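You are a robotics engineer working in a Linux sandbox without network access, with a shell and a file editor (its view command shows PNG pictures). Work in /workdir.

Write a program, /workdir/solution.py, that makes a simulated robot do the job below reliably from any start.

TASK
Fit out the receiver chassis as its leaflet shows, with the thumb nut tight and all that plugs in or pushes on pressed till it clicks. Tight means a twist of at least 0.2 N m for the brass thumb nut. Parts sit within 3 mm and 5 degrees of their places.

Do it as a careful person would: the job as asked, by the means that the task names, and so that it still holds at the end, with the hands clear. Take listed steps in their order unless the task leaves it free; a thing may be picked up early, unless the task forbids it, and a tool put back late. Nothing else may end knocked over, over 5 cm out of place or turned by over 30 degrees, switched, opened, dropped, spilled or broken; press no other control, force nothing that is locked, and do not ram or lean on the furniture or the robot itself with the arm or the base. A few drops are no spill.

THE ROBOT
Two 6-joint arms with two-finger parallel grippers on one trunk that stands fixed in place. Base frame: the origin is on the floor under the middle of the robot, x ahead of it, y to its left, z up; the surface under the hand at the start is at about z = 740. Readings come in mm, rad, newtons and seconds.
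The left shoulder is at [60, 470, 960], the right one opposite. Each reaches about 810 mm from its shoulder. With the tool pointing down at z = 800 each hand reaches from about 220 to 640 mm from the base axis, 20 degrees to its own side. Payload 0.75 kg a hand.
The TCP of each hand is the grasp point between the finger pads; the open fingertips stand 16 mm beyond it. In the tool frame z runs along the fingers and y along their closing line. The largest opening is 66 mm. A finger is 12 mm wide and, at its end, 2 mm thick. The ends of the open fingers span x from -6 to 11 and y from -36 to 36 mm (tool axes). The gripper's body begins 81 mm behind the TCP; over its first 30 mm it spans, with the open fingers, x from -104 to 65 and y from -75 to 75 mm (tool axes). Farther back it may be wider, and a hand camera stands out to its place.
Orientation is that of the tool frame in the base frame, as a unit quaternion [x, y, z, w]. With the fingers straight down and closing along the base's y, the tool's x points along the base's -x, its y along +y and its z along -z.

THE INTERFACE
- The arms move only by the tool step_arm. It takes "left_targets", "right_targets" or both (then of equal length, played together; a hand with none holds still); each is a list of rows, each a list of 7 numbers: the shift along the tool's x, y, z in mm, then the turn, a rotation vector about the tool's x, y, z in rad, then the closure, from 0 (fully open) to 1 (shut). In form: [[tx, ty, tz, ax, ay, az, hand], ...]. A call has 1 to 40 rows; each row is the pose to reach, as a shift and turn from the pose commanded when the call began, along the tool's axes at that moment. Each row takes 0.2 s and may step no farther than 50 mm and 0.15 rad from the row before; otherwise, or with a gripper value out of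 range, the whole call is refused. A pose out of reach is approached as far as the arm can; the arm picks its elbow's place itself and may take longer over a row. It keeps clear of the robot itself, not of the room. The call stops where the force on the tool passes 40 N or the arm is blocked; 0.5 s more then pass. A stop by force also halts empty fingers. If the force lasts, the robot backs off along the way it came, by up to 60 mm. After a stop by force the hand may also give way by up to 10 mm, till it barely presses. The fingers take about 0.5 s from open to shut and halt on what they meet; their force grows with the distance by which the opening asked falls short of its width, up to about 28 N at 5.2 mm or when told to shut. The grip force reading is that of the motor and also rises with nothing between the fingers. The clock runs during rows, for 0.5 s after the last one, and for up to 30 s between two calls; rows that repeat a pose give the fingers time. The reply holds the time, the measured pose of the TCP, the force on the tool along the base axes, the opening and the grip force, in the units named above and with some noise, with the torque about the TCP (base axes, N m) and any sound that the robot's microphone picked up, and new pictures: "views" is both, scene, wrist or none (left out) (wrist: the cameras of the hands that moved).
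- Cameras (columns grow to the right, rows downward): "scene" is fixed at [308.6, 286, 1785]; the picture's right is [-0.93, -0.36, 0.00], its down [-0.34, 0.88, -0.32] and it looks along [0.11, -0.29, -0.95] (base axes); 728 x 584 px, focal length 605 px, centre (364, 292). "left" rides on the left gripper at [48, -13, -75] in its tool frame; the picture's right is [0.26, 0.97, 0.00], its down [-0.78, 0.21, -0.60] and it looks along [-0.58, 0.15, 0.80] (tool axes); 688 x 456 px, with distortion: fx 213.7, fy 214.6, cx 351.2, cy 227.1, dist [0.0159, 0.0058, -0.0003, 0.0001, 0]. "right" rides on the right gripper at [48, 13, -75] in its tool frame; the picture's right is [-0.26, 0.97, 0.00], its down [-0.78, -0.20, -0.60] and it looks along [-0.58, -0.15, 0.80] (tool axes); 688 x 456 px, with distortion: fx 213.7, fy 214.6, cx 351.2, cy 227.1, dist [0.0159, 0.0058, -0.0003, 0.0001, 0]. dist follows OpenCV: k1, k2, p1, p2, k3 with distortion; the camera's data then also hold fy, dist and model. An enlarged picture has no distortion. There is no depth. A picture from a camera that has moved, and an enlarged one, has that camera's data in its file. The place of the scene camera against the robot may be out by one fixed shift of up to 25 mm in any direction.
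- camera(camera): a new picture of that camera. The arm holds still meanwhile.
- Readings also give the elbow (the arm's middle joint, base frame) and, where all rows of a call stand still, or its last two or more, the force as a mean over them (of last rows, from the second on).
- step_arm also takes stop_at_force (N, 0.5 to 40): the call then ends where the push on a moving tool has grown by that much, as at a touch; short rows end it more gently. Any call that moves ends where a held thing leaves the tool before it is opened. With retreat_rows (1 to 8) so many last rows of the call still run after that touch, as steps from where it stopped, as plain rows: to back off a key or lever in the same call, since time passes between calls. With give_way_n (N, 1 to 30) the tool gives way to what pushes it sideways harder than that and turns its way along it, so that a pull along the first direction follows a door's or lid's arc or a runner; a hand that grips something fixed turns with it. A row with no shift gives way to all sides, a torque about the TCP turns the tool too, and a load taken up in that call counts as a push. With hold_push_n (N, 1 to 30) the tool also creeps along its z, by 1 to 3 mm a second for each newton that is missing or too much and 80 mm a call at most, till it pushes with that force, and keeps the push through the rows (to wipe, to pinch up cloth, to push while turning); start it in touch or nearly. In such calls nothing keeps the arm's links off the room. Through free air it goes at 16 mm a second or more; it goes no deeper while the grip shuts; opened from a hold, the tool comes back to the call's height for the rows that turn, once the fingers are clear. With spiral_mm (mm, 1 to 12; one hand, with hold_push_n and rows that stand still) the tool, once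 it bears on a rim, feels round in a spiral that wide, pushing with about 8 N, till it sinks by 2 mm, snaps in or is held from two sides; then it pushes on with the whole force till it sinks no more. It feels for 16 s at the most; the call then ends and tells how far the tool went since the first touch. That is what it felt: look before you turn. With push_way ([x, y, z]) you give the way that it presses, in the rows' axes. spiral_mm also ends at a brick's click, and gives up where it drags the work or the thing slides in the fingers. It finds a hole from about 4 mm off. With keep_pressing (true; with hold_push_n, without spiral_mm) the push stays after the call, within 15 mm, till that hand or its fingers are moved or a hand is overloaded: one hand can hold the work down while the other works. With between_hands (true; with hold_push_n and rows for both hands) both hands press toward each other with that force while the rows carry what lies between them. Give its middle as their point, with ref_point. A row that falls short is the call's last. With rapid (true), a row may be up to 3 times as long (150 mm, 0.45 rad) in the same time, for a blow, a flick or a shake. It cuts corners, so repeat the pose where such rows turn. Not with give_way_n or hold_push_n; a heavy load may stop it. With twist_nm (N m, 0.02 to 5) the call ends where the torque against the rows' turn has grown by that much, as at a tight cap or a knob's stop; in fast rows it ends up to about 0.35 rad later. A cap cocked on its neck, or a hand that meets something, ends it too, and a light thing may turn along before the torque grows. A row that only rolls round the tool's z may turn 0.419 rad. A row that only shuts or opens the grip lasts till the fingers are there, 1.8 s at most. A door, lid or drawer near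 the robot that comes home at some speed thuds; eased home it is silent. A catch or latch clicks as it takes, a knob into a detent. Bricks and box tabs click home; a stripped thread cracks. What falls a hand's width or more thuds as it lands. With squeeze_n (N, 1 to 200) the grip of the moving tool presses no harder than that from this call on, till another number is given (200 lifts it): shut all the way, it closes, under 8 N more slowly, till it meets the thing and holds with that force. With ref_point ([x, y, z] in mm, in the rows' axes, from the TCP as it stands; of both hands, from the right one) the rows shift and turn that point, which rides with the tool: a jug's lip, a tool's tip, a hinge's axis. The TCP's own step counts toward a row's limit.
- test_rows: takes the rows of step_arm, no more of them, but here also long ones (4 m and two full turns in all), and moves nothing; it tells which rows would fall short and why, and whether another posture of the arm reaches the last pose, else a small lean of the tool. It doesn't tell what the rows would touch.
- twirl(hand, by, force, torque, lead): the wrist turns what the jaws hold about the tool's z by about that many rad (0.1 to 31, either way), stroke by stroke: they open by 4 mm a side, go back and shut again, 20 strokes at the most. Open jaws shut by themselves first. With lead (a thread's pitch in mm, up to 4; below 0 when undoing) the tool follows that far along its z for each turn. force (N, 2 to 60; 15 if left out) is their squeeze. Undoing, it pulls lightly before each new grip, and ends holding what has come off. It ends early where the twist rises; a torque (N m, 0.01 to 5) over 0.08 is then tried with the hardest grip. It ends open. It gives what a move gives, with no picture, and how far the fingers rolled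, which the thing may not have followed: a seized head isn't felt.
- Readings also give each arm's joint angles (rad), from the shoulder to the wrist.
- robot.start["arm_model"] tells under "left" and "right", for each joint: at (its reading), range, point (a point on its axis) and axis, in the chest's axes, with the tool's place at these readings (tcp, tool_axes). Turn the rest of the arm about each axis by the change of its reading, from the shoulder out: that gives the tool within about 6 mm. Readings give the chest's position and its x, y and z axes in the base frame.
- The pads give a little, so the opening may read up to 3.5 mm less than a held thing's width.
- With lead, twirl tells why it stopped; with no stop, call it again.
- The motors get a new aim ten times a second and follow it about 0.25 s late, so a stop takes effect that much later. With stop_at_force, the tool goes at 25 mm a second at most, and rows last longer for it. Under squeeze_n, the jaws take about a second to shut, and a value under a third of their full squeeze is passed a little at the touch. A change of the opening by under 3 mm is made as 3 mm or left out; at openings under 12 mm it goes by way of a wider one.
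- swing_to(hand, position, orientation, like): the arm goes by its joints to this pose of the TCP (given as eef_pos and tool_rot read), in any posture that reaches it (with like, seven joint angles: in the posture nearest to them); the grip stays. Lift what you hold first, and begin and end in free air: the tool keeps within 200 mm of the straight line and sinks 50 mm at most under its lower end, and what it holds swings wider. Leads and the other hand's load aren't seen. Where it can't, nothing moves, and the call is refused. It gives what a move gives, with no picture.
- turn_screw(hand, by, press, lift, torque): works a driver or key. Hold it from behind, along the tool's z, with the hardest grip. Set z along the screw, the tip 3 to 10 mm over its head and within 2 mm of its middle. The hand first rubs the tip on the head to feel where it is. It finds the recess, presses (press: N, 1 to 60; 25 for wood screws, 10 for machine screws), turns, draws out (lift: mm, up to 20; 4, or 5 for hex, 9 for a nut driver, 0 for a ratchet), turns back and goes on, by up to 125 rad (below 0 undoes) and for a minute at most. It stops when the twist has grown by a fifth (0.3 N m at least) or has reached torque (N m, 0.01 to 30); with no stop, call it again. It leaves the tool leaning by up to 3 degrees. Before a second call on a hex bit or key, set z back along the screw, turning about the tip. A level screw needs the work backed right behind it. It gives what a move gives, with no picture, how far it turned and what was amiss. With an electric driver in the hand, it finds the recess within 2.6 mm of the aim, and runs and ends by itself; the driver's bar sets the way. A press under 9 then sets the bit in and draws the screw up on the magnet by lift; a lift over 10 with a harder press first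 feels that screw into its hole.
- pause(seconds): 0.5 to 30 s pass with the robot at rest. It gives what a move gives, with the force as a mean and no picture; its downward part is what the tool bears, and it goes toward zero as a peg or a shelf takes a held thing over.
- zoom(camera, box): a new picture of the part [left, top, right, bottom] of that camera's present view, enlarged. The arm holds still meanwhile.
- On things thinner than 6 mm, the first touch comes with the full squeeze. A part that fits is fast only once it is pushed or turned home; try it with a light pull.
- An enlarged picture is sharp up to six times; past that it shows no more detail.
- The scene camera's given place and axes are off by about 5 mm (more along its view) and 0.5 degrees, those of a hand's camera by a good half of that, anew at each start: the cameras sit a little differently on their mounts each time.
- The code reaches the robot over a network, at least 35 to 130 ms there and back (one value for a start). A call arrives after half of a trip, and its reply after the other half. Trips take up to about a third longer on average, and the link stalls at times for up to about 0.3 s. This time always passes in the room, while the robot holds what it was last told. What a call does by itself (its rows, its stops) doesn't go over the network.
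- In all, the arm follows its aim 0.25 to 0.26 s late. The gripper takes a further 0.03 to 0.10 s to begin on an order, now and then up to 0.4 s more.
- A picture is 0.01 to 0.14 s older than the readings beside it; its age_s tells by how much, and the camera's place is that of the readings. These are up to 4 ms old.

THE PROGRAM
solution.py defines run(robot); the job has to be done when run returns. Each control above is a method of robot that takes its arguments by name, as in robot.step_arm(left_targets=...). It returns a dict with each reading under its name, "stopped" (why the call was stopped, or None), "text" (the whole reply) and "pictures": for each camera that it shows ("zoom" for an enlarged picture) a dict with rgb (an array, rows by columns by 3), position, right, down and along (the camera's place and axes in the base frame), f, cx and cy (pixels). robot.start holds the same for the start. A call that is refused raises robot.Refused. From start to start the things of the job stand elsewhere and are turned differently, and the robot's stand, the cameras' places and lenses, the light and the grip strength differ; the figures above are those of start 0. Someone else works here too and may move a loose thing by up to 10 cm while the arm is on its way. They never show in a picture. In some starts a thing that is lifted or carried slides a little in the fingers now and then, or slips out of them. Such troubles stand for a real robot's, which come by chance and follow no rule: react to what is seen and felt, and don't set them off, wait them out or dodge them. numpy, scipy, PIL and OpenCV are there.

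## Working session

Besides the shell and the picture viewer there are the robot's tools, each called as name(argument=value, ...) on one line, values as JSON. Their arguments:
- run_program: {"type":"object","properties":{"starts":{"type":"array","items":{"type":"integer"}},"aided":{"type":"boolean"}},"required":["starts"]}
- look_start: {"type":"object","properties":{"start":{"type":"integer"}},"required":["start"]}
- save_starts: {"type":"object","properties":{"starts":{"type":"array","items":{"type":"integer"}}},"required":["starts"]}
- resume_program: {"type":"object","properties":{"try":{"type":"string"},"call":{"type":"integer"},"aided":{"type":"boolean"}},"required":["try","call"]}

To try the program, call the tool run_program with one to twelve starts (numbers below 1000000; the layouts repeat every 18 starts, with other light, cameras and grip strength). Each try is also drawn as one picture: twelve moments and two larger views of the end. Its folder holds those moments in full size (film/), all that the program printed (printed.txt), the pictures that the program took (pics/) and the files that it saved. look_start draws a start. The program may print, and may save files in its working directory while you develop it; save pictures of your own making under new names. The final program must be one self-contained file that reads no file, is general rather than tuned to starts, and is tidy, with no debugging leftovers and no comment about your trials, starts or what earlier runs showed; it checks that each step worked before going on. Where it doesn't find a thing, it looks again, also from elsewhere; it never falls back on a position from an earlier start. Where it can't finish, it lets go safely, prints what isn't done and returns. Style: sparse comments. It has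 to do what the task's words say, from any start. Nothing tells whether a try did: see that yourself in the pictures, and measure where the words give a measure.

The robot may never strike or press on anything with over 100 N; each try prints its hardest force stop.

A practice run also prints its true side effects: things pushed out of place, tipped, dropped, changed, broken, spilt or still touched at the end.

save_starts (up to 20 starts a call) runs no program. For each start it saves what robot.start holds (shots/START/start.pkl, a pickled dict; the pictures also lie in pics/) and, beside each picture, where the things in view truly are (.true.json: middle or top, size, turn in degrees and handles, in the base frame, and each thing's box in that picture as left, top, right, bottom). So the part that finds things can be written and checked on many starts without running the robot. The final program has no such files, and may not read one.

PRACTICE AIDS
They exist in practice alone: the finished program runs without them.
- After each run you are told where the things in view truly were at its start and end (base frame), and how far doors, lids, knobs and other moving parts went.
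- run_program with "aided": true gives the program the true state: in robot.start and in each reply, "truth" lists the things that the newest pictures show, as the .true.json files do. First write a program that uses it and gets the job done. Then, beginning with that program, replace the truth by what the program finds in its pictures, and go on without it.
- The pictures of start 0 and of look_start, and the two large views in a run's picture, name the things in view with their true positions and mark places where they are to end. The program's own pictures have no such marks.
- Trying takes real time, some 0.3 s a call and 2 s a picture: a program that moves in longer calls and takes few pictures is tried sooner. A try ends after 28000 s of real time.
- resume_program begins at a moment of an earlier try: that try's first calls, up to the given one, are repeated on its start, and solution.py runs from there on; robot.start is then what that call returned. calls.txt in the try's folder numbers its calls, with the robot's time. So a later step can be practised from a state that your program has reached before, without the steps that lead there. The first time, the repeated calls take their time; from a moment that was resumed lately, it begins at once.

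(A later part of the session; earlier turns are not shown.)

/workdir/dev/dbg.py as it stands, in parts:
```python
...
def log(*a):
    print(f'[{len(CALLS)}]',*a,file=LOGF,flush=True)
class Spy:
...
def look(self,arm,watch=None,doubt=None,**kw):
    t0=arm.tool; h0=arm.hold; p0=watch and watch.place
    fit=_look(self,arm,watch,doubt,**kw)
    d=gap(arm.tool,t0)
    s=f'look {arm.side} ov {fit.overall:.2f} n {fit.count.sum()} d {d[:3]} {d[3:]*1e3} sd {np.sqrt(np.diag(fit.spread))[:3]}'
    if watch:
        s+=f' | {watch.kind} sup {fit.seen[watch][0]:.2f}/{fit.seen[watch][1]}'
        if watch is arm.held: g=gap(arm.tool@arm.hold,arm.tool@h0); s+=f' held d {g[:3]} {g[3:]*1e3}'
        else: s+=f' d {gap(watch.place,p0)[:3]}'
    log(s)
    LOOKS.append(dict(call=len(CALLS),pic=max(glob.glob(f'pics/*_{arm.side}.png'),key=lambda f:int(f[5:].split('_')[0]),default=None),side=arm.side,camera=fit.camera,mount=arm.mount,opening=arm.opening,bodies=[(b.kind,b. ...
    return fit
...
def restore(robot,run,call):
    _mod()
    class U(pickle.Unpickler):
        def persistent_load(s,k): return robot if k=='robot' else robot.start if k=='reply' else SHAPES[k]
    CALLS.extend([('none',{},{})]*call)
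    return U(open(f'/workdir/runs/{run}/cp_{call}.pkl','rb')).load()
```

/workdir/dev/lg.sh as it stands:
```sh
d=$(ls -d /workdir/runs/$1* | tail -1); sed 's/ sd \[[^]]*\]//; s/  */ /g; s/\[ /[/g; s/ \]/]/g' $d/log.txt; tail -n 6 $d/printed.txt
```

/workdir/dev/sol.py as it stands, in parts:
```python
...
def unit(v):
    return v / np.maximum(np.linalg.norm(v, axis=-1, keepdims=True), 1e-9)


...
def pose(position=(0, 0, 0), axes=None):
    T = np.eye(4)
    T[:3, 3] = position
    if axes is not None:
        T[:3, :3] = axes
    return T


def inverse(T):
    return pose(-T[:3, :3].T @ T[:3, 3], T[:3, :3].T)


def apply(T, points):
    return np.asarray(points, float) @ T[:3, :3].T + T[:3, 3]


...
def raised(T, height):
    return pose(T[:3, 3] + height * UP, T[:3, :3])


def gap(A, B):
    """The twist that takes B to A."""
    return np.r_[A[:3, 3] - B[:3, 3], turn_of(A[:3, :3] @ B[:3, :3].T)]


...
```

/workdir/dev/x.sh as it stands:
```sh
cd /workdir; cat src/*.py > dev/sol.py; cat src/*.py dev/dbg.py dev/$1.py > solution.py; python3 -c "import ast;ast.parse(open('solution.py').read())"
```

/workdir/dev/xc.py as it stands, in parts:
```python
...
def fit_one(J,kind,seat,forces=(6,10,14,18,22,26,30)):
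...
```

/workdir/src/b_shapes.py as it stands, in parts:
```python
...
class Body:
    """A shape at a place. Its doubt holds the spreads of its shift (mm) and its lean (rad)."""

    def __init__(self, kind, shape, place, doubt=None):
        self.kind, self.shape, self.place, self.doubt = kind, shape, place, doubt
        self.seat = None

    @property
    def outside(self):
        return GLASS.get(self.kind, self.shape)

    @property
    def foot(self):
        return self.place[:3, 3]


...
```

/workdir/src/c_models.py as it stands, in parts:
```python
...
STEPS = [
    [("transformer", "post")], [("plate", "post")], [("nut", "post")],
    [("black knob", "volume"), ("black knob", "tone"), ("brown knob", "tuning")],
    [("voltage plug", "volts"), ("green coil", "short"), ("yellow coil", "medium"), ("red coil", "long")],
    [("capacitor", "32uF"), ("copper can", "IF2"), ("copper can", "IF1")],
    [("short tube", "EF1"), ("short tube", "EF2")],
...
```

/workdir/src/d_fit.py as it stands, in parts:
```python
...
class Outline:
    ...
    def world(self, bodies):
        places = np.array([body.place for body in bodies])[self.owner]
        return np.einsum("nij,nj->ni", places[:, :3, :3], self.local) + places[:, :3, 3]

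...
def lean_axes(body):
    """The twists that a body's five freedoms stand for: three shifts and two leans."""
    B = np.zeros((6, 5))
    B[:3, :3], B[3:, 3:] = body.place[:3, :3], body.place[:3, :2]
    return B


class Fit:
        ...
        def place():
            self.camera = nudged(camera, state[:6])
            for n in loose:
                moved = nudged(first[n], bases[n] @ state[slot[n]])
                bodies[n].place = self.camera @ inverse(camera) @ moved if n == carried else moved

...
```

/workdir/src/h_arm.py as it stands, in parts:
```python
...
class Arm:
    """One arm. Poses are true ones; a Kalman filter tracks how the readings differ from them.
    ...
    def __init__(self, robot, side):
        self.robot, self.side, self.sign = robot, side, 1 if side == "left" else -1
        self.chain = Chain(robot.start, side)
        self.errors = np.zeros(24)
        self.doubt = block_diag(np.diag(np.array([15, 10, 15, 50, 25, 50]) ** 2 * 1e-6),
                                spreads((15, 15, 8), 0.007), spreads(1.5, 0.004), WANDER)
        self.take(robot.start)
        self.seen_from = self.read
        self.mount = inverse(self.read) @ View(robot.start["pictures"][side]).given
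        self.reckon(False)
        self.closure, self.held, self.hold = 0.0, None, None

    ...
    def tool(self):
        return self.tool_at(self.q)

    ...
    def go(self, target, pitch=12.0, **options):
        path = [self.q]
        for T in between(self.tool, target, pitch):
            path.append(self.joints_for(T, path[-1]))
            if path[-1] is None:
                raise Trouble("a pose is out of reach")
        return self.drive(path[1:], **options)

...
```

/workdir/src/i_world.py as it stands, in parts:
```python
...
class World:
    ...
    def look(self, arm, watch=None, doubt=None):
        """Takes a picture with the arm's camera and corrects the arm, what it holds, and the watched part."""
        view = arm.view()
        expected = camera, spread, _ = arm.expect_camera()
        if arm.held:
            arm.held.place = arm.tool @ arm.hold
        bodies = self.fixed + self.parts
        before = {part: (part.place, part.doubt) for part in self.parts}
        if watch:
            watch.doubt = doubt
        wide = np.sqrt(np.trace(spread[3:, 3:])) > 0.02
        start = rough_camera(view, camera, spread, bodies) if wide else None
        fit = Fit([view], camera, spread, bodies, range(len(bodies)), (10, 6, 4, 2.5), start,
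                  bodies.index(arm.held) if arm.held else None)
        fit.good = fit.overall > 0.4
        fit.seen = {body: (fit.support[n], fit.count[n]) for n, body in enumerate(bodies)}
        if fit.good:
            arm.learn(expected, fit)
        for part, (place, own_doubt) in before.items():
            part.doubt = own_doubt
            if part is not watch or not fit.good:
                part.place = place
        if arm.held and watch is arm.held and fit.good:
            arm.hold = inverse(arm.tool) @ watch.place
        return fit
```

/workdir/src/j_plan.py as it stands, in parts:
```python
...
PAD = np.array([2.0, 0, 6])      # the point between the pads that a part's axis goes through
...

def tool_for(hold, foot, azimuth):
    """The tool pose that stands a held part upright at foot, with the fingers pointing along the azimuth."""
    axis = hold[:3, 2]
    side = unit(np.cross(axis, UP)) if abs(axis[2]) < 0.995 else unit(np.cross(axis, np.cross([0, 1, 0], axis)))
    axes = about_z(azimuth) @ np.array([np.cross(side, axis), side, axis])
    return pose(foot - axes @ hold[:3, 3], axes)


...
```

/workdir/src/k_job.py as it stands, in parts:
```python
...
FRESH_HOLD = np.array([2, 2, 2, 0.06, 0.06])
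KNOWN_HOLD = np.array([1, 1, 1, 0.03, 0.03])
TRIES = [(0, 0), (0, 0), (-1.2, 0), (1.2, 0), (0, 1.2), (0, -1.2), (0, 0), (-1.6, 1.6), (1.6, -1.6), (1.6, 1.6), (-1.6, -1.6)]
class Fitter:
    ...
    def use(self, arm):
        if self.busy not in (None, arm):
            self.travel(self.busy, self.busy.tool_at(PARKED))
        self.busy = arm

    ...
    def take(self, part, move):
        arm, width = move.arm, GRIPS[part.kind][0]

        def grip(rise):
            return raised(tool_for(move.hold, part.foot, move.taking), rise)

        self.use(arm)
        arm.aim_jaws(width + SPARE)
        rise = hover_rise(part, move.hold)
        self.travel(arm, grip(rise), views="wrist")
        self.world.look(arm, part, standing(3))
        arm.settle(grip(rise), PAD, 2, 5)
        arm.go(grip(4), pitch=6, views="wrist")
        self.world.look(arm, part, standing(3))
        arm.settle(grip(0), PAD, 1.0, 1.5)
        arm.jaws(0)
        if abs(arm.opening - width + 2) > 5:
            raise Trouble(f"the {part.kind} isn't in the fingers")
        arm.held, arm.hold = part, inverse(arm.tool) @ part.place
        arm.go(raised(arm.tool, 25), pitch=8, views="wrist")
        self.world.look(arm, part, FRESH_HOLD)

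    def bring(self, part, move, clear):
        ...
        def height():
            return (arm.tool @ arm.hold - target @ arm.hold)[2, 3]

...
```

```bash
cd /workdir; python3 - <<'E'
def sub(f,a,b):
    s=open(f).read(); assert a in s,(f,a); open(f,'w').write(s.replace(a,b))
sub('src/b_shapes.py','        self.seat = None\n','        self.seat, self.pivot = None, 0.0\n')
sub('src/b_shapes.py','its shift (mm) and its lean (rad)."""','its shift (mm) and of its lean (rad) about the pivot height."""')
sub('src/d_fit.py','''body.place[:3, :3], body.place[:3, :2]
''','''body.place[:3, :3], body.place[:3, :2]
    B[:3, 3:] = body.pivot * np.c_[body.place[:3, 1], -body.place[:3, 0]]
''')
sub('src/i_world.py','''            arm.held.place = arm.tool @ arm.hold
''','''            arm.held.place = arm.tool @ arm.grasp
''')
sub('src/h_arm.py','self.closure, self.held, self.hold = 0.0, None, None','self.closure, self.held, self.grasp, self.hold = 0.0, None, None, None')
sub('src/k_job.py','''        arm.held, arm.hold = part, inverse(arm.tool) @ part.place
        arm.go(raised(arm.tool, 25), pitch=8, views="wrist")
        self.world.look(arm, part, FRESH_HOLD)
''','''        arm.held = part
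        arm.grasp = arm.hold = pinched(inverse(arm.tool) @ part.place)
        part.pivot = apply(inverse(arm.hold), PAD)[2]
        arm.go(raised(arm.tool, 25), pitch=8, views="wrist")
        self.world.look(arm, part, KNOWN_HOLD)
''')
sub('src/k_job.py','KNOWN_HOLD = np.array([1, 1, 1, 0.03, 0.03])','KNOWN_HOLD = np.array([0.8, 0.6, 0.6, 0.015, 0.03])')
sub('src/j_plan.py','def tool_for(','''def pinched(hold):
    """The hold once the fingers have drawn the part into their middle plane."""
    axis = unit(hold[:3, 2] * [1, 0, 1])
    return pose(hold[:3, 3] * [1, 0, 1], np.c_[np.cross([0, 1, 0], axis), [0, 1, 0], axis])


def tool_for(''')
sub('dev/dbg.py',"bodies=[(b.kind,b.place.copy()) for b in self.parts],","bodies=[(b.kind,b.place.copy()) for b in self.parts],held=arm.held and self.parts.index(arm.held),watch=watch and self.parts.index(watch),good=fit.good,")
sub('dev/dbg.py',"h0=arm.hold;","h0=getattr(arm,'grasp',None);")
sub('dev/dbg.py',"if watch is arm.held: g=gap(arm.tool@arm.hold,arm.tool@h0);","if watch is arm.held: g=gap(inverse(h0)@arm.hold@pose((0,0,watch.pivot)),pose((0,0,watch.pivot)));")
sub('dev/dbg.py',"    return U(open(f'/workdir/runs/{run}/cp_{call}.pkl','rb')).load()","    Body.pivot=0.0; Arm.grasp=None\n    return U(open(f'/workdir/runs/{run}/cp_{call}.pkl','rb')).load()")
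E
cat > dev/e11.py <<'E'
exec(open('/workdir/dev/xc.py').read())
def main(robot):
    J=restore(robot,'019_start0',71)
    for step in STEPS[3:]:
        for kind,seat in step: fit_one(J,kind,seat)
    J.use(None)
E
sh dev/x.sh e11
```

```text
(no output)
```

resume_program(try="019_start0", call=71)

```text
start 0: the program ran to its end; ended at 1145 s after 563 calls; force stops 0; side effects: none; picture: runs/020_start0/film.png
truly, at the start (base frame, mm): ring transformer middle [380.0, 247.0, 754.0], turned -77.0 degrees; clamping plate middle [361.0, 328.0, 746.0], turned -119.0 degrees; brass thumb nut middle [405.0, 131.0, 747.0], turned -73.0 degrees; small black knob middle [395.0, -87.0, 749.0], turned -129.0 degrees; small black knob middle [368.0, -219.0, 749.0], turned -116.0 degrees; brown tuning knob middle [398.0, -280.0, 749.0], turned -107.0 degrees; cream voltage plug middle [450.0, 277.0, 758.0], turned -56.0 degrees; red coil middle [518.0, -191.0, 769.0], turned -52.0 degrees; yellow coil middle [577.0, -276.0, 769.0], turned -33.0 degrees; green coil middle [496.0, -270.0, 769.0], turned 38.0 degrees; copper coil can middle [577.0, -201.0, 775.0], turned 66.0 degrees; copper coil can middle [587.0, 350.0, 775.0], turned 85.0 degrees; big blue capacitor middle [577.0, 241.0, 778.0], turned 127.0 degrees; short clear tube middle [642.0, 248.0, 778.0], turned 168.0 degrees; short clear tube middle [644.0, -218.0, 778.0], turned -155.0 degrees; silver screening can middle [704.0, -206.0, 781.0], turned -94.0 degrees
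truly, at the end (base frame, mm): ring transformer middle [604.0, 135.0, 801.0], turned -23.0 degrees; clamping plate middle [604.0, 135.0, 821.0], turned -99.0 degrees; brass thumb nut middle [405.0, 131.0, 747.0], turned -73.0 degrees; small black knob middle [477.0, 1.0, 799.0], turned -120.0 degrees; small black knob middle [477.0, -51.0, 799.0], turned -68.0 degrees; brown tuning knob middle [477.0, -105.0, 799.0], turned -99.0 degrees; cream voltage plug middle [607.0, 69.0, 806.0], turned -15.0 degrees; red coil middle [479.0, 155.0, 817.0], turned -5.0 degrees; yellow coil middle [479.0, 107.0, 817.0], turned 50.0 degrees; green coil middle [479.0, 59.0, 817.0], turned 105.0 degrees; copper coil can middle [543.0, -57.0, 823.0], turned 78.0 degrees; copper coil can middle [543.0, 47.0, 823.0], turned 58.0 degrees; big blue capacitor middle [607.0, -47.0, 826.0], turned 113.0 degrees; short clear tube middle [543.0, -5.0, 826.0], turned 145.0 degrees; short clear tube middle [543.0, -109.0, 826.0], turned -143.0 degrees; silver screening can middle [543.0, -5.0, 828.0], turned -43.0 degrees
```

```bash
cd /workdir; ls runs | tail -1; sh dev/lg.sh 020 | sed 's/ M \[[^]]*\]//; s/ tcp \[[^]]*\]//; s/\(look [a-z]* ov [0-9.]*\) n [0-9]* d \[[^]]*\] \[[^]]*\]/\1/' | cut -c1-200 | head -150
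```

```text
020_start0
[71] ===== black knob left t30 +0 +0 c12 [488.2 -7.5 788.]
[72] look left ov 0.72 | black knob sup 0.85/61 d [-0.07 -0.31 -0.]
[73] settle True 1 [0.22 -1.55 1.93 -1.82 1.1 5.07]
[74] look left ov 0.75 | black knob sup 0.81/76 d [-0.37 0.45 -0.]
[76] settle True 2 [0.65 0.02 0.8 -4.03 -4.97 -1.64]
[77] jaws F [-0.3 1.4 2.5] op 18.5
[78] look left ov 0.71 | black knob sup 0.84/46 held d [0.24 -0.06 -0.02] [-1.63 -14.72 0.]
[79] look left ov 0.68 | black knob sup 0.82/46 held d [0.59 -0.02 -0.37] [-1.21 0.44 -0.]
[80] look left ov 0.66 | black knob sup 0.82/47 held d [0.58 -0.04 -0.36] [-1.19 -1.5 -0.]
[85] settle True 5 [-0.14 -0.06 0.04 -1.62 0.26 24.63]
[87] lower 4.8 (6) n 2 to [488.2 -7.5 788.] F [-2.3 2.7 1.1] op 18.5 foot [487.5 -6.7 792.8] lean [9. -6.]
[88] lower 2.0 (2) n 1 to [488.2 -7.5 788.] F [-4.1 5.9 4.3] op 18.5 foot [487.8 -7.2 790.] lean [8. -5.]
[89] bear 6 F [-3.2 4.2 13.] op 18.5 foot [487.9 -7.4 789.7] lean [6. -5.]
[90] * step_arm None heard: snap
[90] bear 10 F [-3.5 3.6 16.] op 18.5 foot [487.5 -7.2 788.7] lean [8. -6.]
[91] bear 0 F [-5. 6.5 3.3] op 18.5 foot [487.5 -7.2 788.8] lean [8. -6.]
[92] look left ov 0.65 | black knob sup 0.87/46 held d [0.35 -0.08 -0.11] [3.95 -24.52 0.]
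[92] after F [-5. 6.5 3.3] op 18.5 foot [487.3 -7.4 789.1] lean [-9. 8.]
[93] jaws F [1.6 -1.5 -0.6] op 30.4
[94] look left ov 0.66 | black knob sup 0.87/63 d [0.33 -0.08 0.03]
[94] SEATED black knob [-0.6 0. 1.1] [-29. 23.]
[94] checkpoint
[94] ===== black knob right t30 -40 +0 c13 [488.2 -59.5 788.]
[98] look right ov 0.66 | black knob sup 0.76/60 d [0.97 -0.11 -0.]
[99] settle True 1 [0.67 1.16 0.01 4.4 -12.15 48.29]
[100] look right ov 0.64 | black knob sup 0.78/73 d [-0.24 0.2 -0.]
[102] settle True 2 [0.25 0.48 0.19 -4.4 -0.97 -62.91]
[103] jaws F [-0.3 -0.5 1.9] op 18.9
[104] look right ov 0.64 | black knob sup 0.77/46 held d [0.17 -0.03 -0.14] [-1.79 -17.69 -0.]
[105] look right ov 0.55 | black knob sup 0.70/47 held d [0.26 -0.12 -0.33] [-3.2 -10.24 0.]
[106] look right ov 0.56 | black knob sup 0.73/46 held d [0.27 -0.09 -0.33] [-2.61 -11.1 -0.]
[113] settle True 7 [0.37 -0.06 0.31 -2.04 -0.62 -0.7]
[117] lower 11.0 (6) n 4 to [488.2 -59.5 788.] F [-4.7 -5.6 11.1] op 18.9 foot [489.2 -58.5 799.] lean [3. -4.]
[119] look right ov 0.53 | black knob sup 0.63/46 held d [0.13 -0.1 -0.19] [-3.29 -10.41 -0.]
[124] settle True 5 [0.42 -0.15 0.04 -0.99 -0.19 -6.42]
[128] lower 11.2 (6) n 4 to [488.2 -59.5 788.] F [-3.9 -7.4 9.7] op 18.9 foot [489.9 -59.3 799.2] lean [-0. -4.]
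[130] look right ov 0.55 | black knob sup 0.66/46 held d [0.24 0.06 -0.14] [1.55 -12.51 0.]
[136] settle True 6 [-0.3 -0.19 -0.41 2.35 -2.77 -30.01]
[139] lower 6.2 (6) n 3 to [487. -59.5 788.] F [0. -1.7 1.8] op 18.9 foot [487. -60.3 794.2] lean [9. -0.]
[143] lower 2.6 (2) n 4 to [487. -59.5 788.] F [-6.7 -9.9 13.8] op 18.9 foot [487.8 -59.6 790.6] lean [3. 1.]
[144] bear 6 F [-3. -4.6 18.4] op 18.5 foot [488.3 -59.5 789.6] lean [4. -6.]
[145] * step_arm None heard: snap
[145] bear 10 F [-1.2 -1.6 18.2] op 18.9 foot [488.1 -60. 788.9] lean [4. -4.]
[146] bear 0 F [-6.1 -6.3 10.3] op 18.5 foot [488.1 -59.8 788.7] lean [7. -8.]
[147] look right ov 0.57 | black knob sup 0.80/45 held d [-0.31 0.1 0.61] [21.25 -26.58 0.]
[147] after F [-6.1 -6.3 10.3] op 18.5 foot [487.2 -59.7 789.6] lean [10. -31.]
[148] jaws F [-0.7 -1.4 -0.9] op 30.4
[149] look right ov 0.58 | black knob sup 0.80/65 d [0.76 0.24 -0.86]
[149] SEATED black knob [-0.2 0.1 0.7] [-20. -31.]
[149] checkpoint
[149] ===== brown knob right t10 +0 +0 c13 [488.2 -113.7 788.]
[150] look right ov 0.63 | brown knob sup 0.82/89 d [1.05 -0.49 0.]
[152] settle True 2 [0.51 1.49 1.74 6.17 0.38 36.95]
[153] look right ov 0.64 | brown knob sup 0.76/104 d [-0.52 0.15 -0.]
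[154] settle True 1 [0.19 0.75 1.12 -9.86 -1.9 -20.13]
[155] jaws F [0.7 0.9 6.5] op 30.4
[156] look right ov 0.66 | brown knob sup 0.83/70 held d [-0.39 -0.02 -0.15] [2.74 -31.51 0.]
[157] look right ov 0.56 | brown knob sup 0.76/70 held d [-0.44 0.01 -0.16] [4.43 -31.41 0.]
[158] look right ov 0.57 | brown knob sup 0.77/71 held d [-0.45 0.03 -0.15] [3.59 -32.4 0.]
[161] settle True 3 [0.19 -0.41 1.48 0.9 -0.52 3.16]
[164] lower 3.5 (6) n 3 to [488.2 -113.7 788.] F [-0.9 -0.1 2.6] op 30.4 foot [487.8 -113. 791.5] lean [1. 6.]
[167] lower 2.7 (2) n 3 to [488.2 -113.7 788.] F [-9.8 -7.4 14.2] op 30.4 foot [488.4 -113.1 790.7] lean [-3. 9.]
[168] * step_arm None heard: snap
[168] bear 6 F [-6.1 -5.8 17.9] op 30.4 foot [487.9 -113.2 789.5] lean [-2. 9.]
[169] bear 0 F [-5.3 -3.9 9.] op 30.4 foot [487.9 -113.1 789.5] lean [-3. 11.]
[170] look right ov 0.63 | brown knob sup 0.85/72 held d [-0.93 -0.05 0.56] [23.61 -63.35 -0.]
[170] after F [-5.3 -3.9 9.] op 30.4 foot [487.5 -113. 789.3] lean [-16. -21.]
[171] jaws F [-1.9 -1.4 -0.2] op 43.4
[172] look right ov 0.62 | brown knob sup 0.85/97 d [0.53 -0.16 -0.14]
[172] SEATED brown knob [-0.1 0.5 1.1] [-58. -23.]
[172] checkpoint
[172] ===== voltage plug left t35 -40 +10 c2 [617.5 60.5 788.]
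[176] look left ov 0.62 | voltage plug sup 0.56/124 d [0.32 0.51 -0.]
[178] settle True 2 [0.42 -1. 2.74 -14.84 -3.45 -9.65]
[179] look left ov 0.53 | voltage plug sup 0.40/143 d [0.22 0.5 -0.]
[179] settle True 0 [0.51 -0.84 -0.75 -3.9 -4.94 -8.5]
[180] jaws F [0.5 -0.5 1.5] op 24.1
[181] look left ov 0.59 | voltage plug sup 0.33/113 held d [-0. 0.14 -0.32] [3.46 29.33 0.]
[182] look left ov 0.59 | voltage plug sup 0.35/108 held d [-0.19 0.15 -0.02] [2.2 4.04 0.]
[183] look left ov 0.59 | voltage plug sup 0.40/107 held d [-0.26 0.1 -0.23] [1.26 -11.75 -0.]
[184] settle True 1 [-0.04 -0.39 0.44 4.37 -0.72 -2.82]
[189] lower 10.1 (5) n 5 to [617.5 60.5 788.] F [-9. 7.4 9.3] op 24.1 foot [619.8 59.5 798.1] lean [-5. 4.]
[191] look left ov 0.62 | voltage plug sup 0.41/111 held d [-0.81 0.1 -0.49] [0.5 5.35 -0.]
[194] settle True 3 [0.17 -0.35 -0.13 -4.02 -3.65 36.01]
[198] lower 3.0 (5) n 4 to [617.5 60.5 788.] F [-2.4 2.5 2.] op 24.1 foot [617.5 59.9 791.] lean [5. 2.]
[200] lower 0.7 (2) n 2 to [617.5 60.5 788.] F [-4.4 2.4 5.] op 24.1 foot [617.2 60.1 788.7] lean [4. -2.]
[201] bear 6 F [-4.3 4. 9.6] op 24.1 foot [617.2 60.4 787.6] lean [6. -1.]
[202] bear 10 F [-3.6 1.8 14.] op 24.1 foot [617.3 60.2 787.1] lean [6. 2.]
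[203] * step_arm None heard: snap
[203] bear 14 F [-1.2 0.8 19.6] op 24.1 foot [616.2 61. 786.5] lean [9. -4.]
[204] bear 0 F [-2.8 1.7 2.2] op 24.1 foot [615.8 61.1 786.8] lean [12. -5.]
[205] look left ov 0.62 | voltage plug sup 0.38/87 held d [0.07 0.14 -0.3] [-0.89 -24.5 -0.]
[205] after F [-2.8 1.7 2.2] op 24.1 foot [617.6 60.3 787.] lean [-12. 8.]
[206] jaws F [-2.1 2. 0.1] op 36.0
[207] look left ov 0.67 | voltage plug sup 0.65/111 d [0.18 0.33 0.03]
[207] SEATED voltage plug [0.3 0.1 -1.] [-25. -5.]
[207] checkpoint
[207] ===== green coil right t35 -40 +0 c1 [489.5 50.5 788.]
[211] look right ov 0.55 | green coil sup 0.58/136 d [0.33 -0.15 -0.]
[212] settle True 1 [0.03 0.13 0.83 2.87 9.23 -8.03]
[213] look right ov 0.54 | green coil sup 0.52/173 d [-0.08 -0.13 -0.]
[218] settle True 5 [0.22 -0.37 0.1 -3.18 -7.11 1.92]
[219] jaws F [0.2 1. 0.2] op 22.4
[220] look right ov 0.54 | green coil sup 0.51/131 held d [-0.01 -0.14 -0.28] [-5.48 -2.44 0.]
[221] look right ov 0.62 | green coil sup 0.46/131 held d [-0.14 -0.05 -0.14] [-2.05 8.58 -0.]
[222] look right ov 0.61 | green coil sup 0.51/131 held d [-0.23 -0.03 -0.12] [-0.01 6.95 -0.]
[229] settle False 7 [-0.68 -0.27 -1.44 0.09 2.45 1.89]
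[234] lower 0.1 (5) n 5 to [489.5 50.5 788.] F [2.8 2.1 1.2] op 22.4 foot [489.5 50.7 788.1] lean [6. 6.]
[234] lower 0.1 (2) n 0 to [489.5 50.5 788.] F [2.8 2.1 1.2] op 22.4 foot [489.5 50.7 788.1] lean [6. 6.]
[235] bear 6 F [2.9 3.2 10.8] op 22.4 foot [490.1 50.9 786.7] lean [2. 2.]
[236] bear 10 F [-2.2 -2.5 14.6] op 22.4 foot [489.8 50.6 786.6] lean [3. 4.]
[237] * step_arm None heard: snap
[237] bear 14 F [0.3 0.5 17.4] op 22.4 foot [489.3 50.2 785.7] lean [8. 4.]
[238] bear 0 F [-3.3 -4.3 1.7] op 22.4 foot [489.3 50.3 785.6] lean [9. 4.]
[239] look right ov 0.62 | green coil sup 0.49/118 held d [0.79 -0.26 -0.27] [7.15 38.44 -0.]
[239] after F [-3.3 -4.3 1.7] op 22.4 foot [488.9 50.1 785.7] lean [34. 23.]
[240] jaws F [-1.5 -3. 0.] op 35.3
[241] look right ov 0.65 | green coil sup 0.57/134 d [0.18 -0.14 -0.57]
[241] SEATED green coil [-0.4 -0.5 -2.8] [43. 31.]
[241] checkpoint
[241] ===== yellow coil right t45 -30 +20 c5 [489.5 98.5 788.]
[242] look right ov 0.53 | yellow coil sup 0.51/166 d [0.01 -0.3 -0.]
[242] settle True 0 [0.19 -0.05 -1.46 -4.03 -7.39 0.72]
[243] look right ov 0.47 | yellow coil sup 0.41/197 d [0.27 -0.38 -0.]
[245] settle True 2 [0. -0.78 1.08 0.92 8.72 -5.76]
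[246] jaws F [1.2 -0.7 1.7] op 22.8
[247] look right ov 0.51 | yellow coil sup 0.42/172 held d [0.01 -0.01 -0.16] [-9.86 -4.01 0.01]
[248] look right ov 0.59 | yellow coil sup 0.54/172 held d [-0.35 -0.01 -0.17] [0.23 2.14 -0.]
[249] look right ov 0.53 | yellow coil sup 0.52/171 held d [-0.31 -0.05 -0.1] [0.38 1.08 -0.]
[253] settle True 4 [-0.25 -0.12 0.87 3.87 -1.97 -0.1]
[255] lower 3.8 (5) n 2 to [489.5 98.5 788.] F [2.5 4.3 0.4] op 22.8 foot [489.2 97.6 791.8] lean [-0. -0.]
[256] lower -0.2 (2) n 1 to [489.5 98.5 788.] F [2.7 4.3 1.] op 22.8 foot [489.1 97.8 787.8] lean [1. -6.]
[257] bear 6 F [-1.3 -1. 11.] op 22.8 foot [489.2 98.2 787.5] lean [-3. -9.]
[258] bear 10 F [2.5 3.5 15.1] op 22.8 foot [489.4 98.2 787.4] lean [-5. -5.]
[259] * step_arm None heard: snap
[259] bear 14 F [1.7 3.2 17.8] op 22.8 foot [488.9 98.2 786.3] lean [-4. -4.]
[260] bear 0 F [-1.7 -1. 0.6] op 22.8 foot [489.1 98.4 786.2] lean [-6. -3.]
[261] look right ov 0.51 | yellow coil sup 0.49/151 held d [-0.49 0.14 -0.02] [-0.87 -11.28 0.]
[261] after F [-1.7 -1. 0.6] op 22.8 foot [489.3 98.8 786.2] lean [-11. -13.]
[262] jaws F [1. 2.3 0.9] op 35.7
[263] look right ov 0.59 | yellow coil sup 0.58/164 d [-0.02 -0.21 -0.07]
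[263] SEATED yellow coil [-0.2 0.1 -1.9] [-4. -11.]
[263] checkpoint
[263] ===== red coil right t25 +0 +0 c0 [360. 40. 740.]
[264] look right ov 0.56 | red coil sup 0.58/112 d [0.32 -1.15 -0.]
[265] settle True 1 [1.08 -0.21 2.08 8.52 -18.24 21.13]
[266] look right ov 0.51 | red coil sup 0.54/141 d [0.26 0.1 -0.]
[267] settle True 1 [-0.29 0.3 0.4 2.71 0.54 -0.98]
[268] jaws F [0.6 0.5 4.] op 22.4
[269] look right ov 0.53 | red coil sup 0.53/105 held d [0.4 -0.2 -0.15] [3.16 -18.43 -0.]
```

```bash
cd /workdir
sh dev/lg.sh 020 | sed 's/ M \[[^]]*\]//; s/ tcp \[[^]]*\]//; s/\(look [a-z]* ov [0-9.]*\) n [0-9]* d \[[^]]*\] \[[^]]*\]/\1/; s/ to \[[^]]*\]//' | cut -c1-200 | tail -n +151 | grep -E '=====|lower|snap|SEATED|relay|False|bear (14|18|22|26|30)' | sed 's/ op [0-9.]*//'; ls runs/020_start0/film
```

```text
[275] lower -1.2 (0) n 4 F [0.5 0.2 2.6] foot [359.4 40.5 738.8] lean [4. -1.]
[279] relay [-1.26 0.42 -2.41] [0. -0.]
[279] ===== red coil left t20 +0 +0 c1 [489.5 146.5 788.]
[300] settle False 7 [-2.6 0.51 -2.06 5.41 15.49 -7.09]
[303] lower 4.5 (5) n 3 F [-1.8 1.4 0.6] foot [488.2 147. 792.5] lean [7. -2.]
[304] lower 1.2 (2) n 1 F [-2.7 1.9 4.3] foot [489.2 146.5 789.2] lean [5. -2.]
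[307] bear 14 F [0.7 -0.9 19.1] foot [489. 146.8 788.6] lean [-3. -4.]
[308] * step_arm None heard: snap
[308] bear 18 F [-1. 1.4 22.6] foot [488.1 147.1 787.6] lean [1. -5.]
[312] SEATED red coil [-0.1 0. -1.6] [-5. -2.]
[312] ===== capacitor left t55 -20 -10 c5 [617.5 -55.5 788.]
[326] settle False 7 [0.61 -0.21 0.86 -8.68 -8.83 75.01]
[331] lower 2.4 (5) n 5 F [3.1 -3.1 0.4] foot [617.7 -55.1 790.4] lean [-4. 2.]
[331] lower 2.4 (2) n 0 F [3.1 -3.1 0.4] foot [617.7 -55.1 790.4] lean [-4. 2.]
[334] bear 14 F [-2.2 1.7 17.4] foot [616.3 -53.5 786.1] lean [-3. -7.]
[335] * step_arm None heard: snap
[335] bear 18 F [7.7 -7.2 18.9] foot [616.4 -53.4 784.9] lean [-4. -8.]
[339] SEATED capacitor [-1. 1.4 -2.4] [15. -21.]
[339] ===== copper can right t30 +0 +0 c0 [553.5 -65.5 788.]
[361] lower 2.4 (5) n 4 F [-1.8 -1.7 0.2] foot [552.9 -66.2 790.4] lean [5. 8.]
[361] lower 2.4 (2) n 0 F [-1.8 -1.7 0.2] foot [552.9 -66.2 790.4] lean [5. 8.]
[364] bear 14 F [-0.3 -0.6 16.5] foot [552.8 -66.3 787.5] lean [10. 6.]
[365] * step_arm None heard: snap
[365] bear 18 F [0.8 0.5 16.8] foot [552.9 -66.3 786.6] lean [10. 7.]
[369] SEATED copper can [0.3 0.1 -2.4] [1. 3.]
[369] ===== copper can left t25 +0 +0 c0 [553.5 38.5 788.]
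[390] lower 4.5 (5) n 4 F [1.7 -1. 1.8] foot [554.5 38.1 792.5] lean [0. -1.]
[391] lower 2.1 (2) n 1 F [-1.8 1.3 0.3] foot [553.4 38.5 790.1] lean [3. -5.]
[394] bear 14 F [-1. 0.5 14.8] foot [552.7 39.3 786.3] lean [6. -7.]
[395] bear 18 F [2.7 -2.6 18.3] foot [552.6 39.3 786.2] lean [6. -7.]
[396] * step_arm None heard: snap
[396] bear 22 F [0.4 -0.4 19.2] foot [553.2 39. 785.2] lean [3. -8.]
[400] SEATED copper can [0.7 -0.2 -2.5] [-6. -5.]
[400] ===== short tube left t35 +0 +0 c0 [553.5 -13.5 788.]
[415] settle False 7 [-1.36 -0.85 -2.21 -4.63 6.92 15.6]
[420] lower 4.4 (5) n 5 F [-1.9 0.6 -0.1] foot [553.7 -13.3 792.4] lean [3. -5.]
[421] lower 0.7 (2) n 1 F [-0.9 1.6 0.9] foot [554.2 -13.7 788.7] lean [3. -4.]
[424] * step_arm None heard: snap
[424] bear 14 F [-3.4 4.6 15.5] foot [553.2 -13.5 786.3] lean [8. -7.]
[428] SEATED short tube [-0.1 -0. -1.9] [1. 1.]
[428] ===== short tube right t30 +0 +0 c0 [553.5 -117.5 788.]
[442] lower 4.8 (5) n 2 F [-1.9 -1.1 0.7] foot [552.6 -118. 792.8] lean [6. 3.]
[443] lower 1.2 (2) n 1 F [-1.7 -0.9 2.8] foot [553.5 -117.6 789.2] lean [3. 5.]
[446] * step_arm None heard: snap
[446] bear 14 F [-2.6 -1.6 17.3] foot [552. -118.5 787.7] lean [9. 7.]
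[450] SEATED short tube [-0.4 -0.4 -0.4] [-8. 1.]
[450] ===== screen right t40 +0 +20 c1 [553.5 -13.5 785.]
[470] settle False 7 [-1.52 -0.65 -3.03 -3.07 7.22 5.89]
[476] lower 73.5 (75) n 6 F [-6.7 -5. -0.4] foot [552. -14.1 858.5] lean [6. 8.]
[491] lower 0.4 (2) n 15 F [1.8 2. 1.3] foot [552.9 -14. 785.4] lean [14. 24.]
[494] * step_arm None heard: snap
[494] bear 14 F [4.7 3.9 13.3] foot [551.8 -16.8 775.8] lean [17. 37.]
[498] SEATED screen [-2.5 -4.2 -11.3] [28. 46.]
[498] ===== screen right t35 +0 +10 c1 [553.5 -117.5 785.]
[510] lower 74.1 (75) n 2 F [-0.9 -0.8 0.8] foot [552.6 -118.2 859.1] lean [5. 5.]
[525] lower 1.9 (2) n 15 F [0.2 -0.1 1.] foot [553.8 -116.9 786.9] lean [7. 7.]
[528] * step_arm None heard: snap
[528] bear 14 F [0. -0.2 16.6] foot [553.3 -117.7 784.] lean [11. 6.]
[532] SEATED screen [-0.6 -0.1 -0.6] [4. -3.]
[532] ===== tall tube left t45 -10 +0 c1 [617.5 2.5 788.]
[558] lower 4.0 (5) n 5 F [-3.2 2.6 0.5] foot [617.5 2.7 792.] lean [7. -3.]
[560] lower 1.3 (2) n 2 F [-3.2 1.7 0.8] foot [618.4 2.8 789.3] lean [5. -3.]
[563] bear 14 F [-3.8 4. 15.8] foot [618. 3.2 786.9] lean [6. -9.]
[564] * step_arm None heard: snap
[564] bear 18 F [2.5 -3.6 18.8] foot [618.1 2.7 786.] lean [5. -8.]
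[568] SEATED tall tube [0.7 -0.4 -2.6] [2. -6.]
[568] ===== yellow tube right t50 +0 -20 c2 [617.5 -113.5 788.]
[583] settle False 7 [1.34 0.39 3.57 8.44 -21.95 8.82]
[591] lower 4.0 (5) n 2 F [-2. -3.1 1.1] foot [616.1 -113.8 792.] lean [5. 1.]
[592] lower 0.9 (2) n 1 F [-2.6 -3.8 3.6] foot [616.6 -114.4 788.9] lean [4. 5.]
[595] * step_arm None heard: snap
[595] bear 14 F [-1.4 0.2 19.3] foot [616.7 -114.2 787.4] lean [1. 5.]
[599] SEATED yellow tube [0.1 -0.1 -5.] [-0. -3.]
[599] ===== red tube left t30 +0 +0 c0 [553.5 90.5 788.]
[620] settle False 7 [0.84 0.17 -0.97 4.1 -0.57 2.86]
[624] lower 3.7 (5) n 4 F [-2.5 1. 0.4] foot [552.8 91.6 791.7] lean [6. -3.]
[625] lower -0.8 (2) n 1 F [-3. 2.8 1.1] foot [552.5 91.7 787.2] lean [9. -6.]
[628] * step_arm None heard: snap
[628] bear 14 F [-0.3 0.6 15.2] foot [553.4 91.3 785.7] lean [4. -7.]
[632] SEATED red tube [-1.3 0.5 -1.8] [13. -5.]
00_127s.png
01_162s.png
02_192s.png
03_242s.png
04_300s.png
05_359s.png
06_449s.png
07_530s.png
08_656s.png
09_815s.png
10_961s.png
11_1145s.png
```

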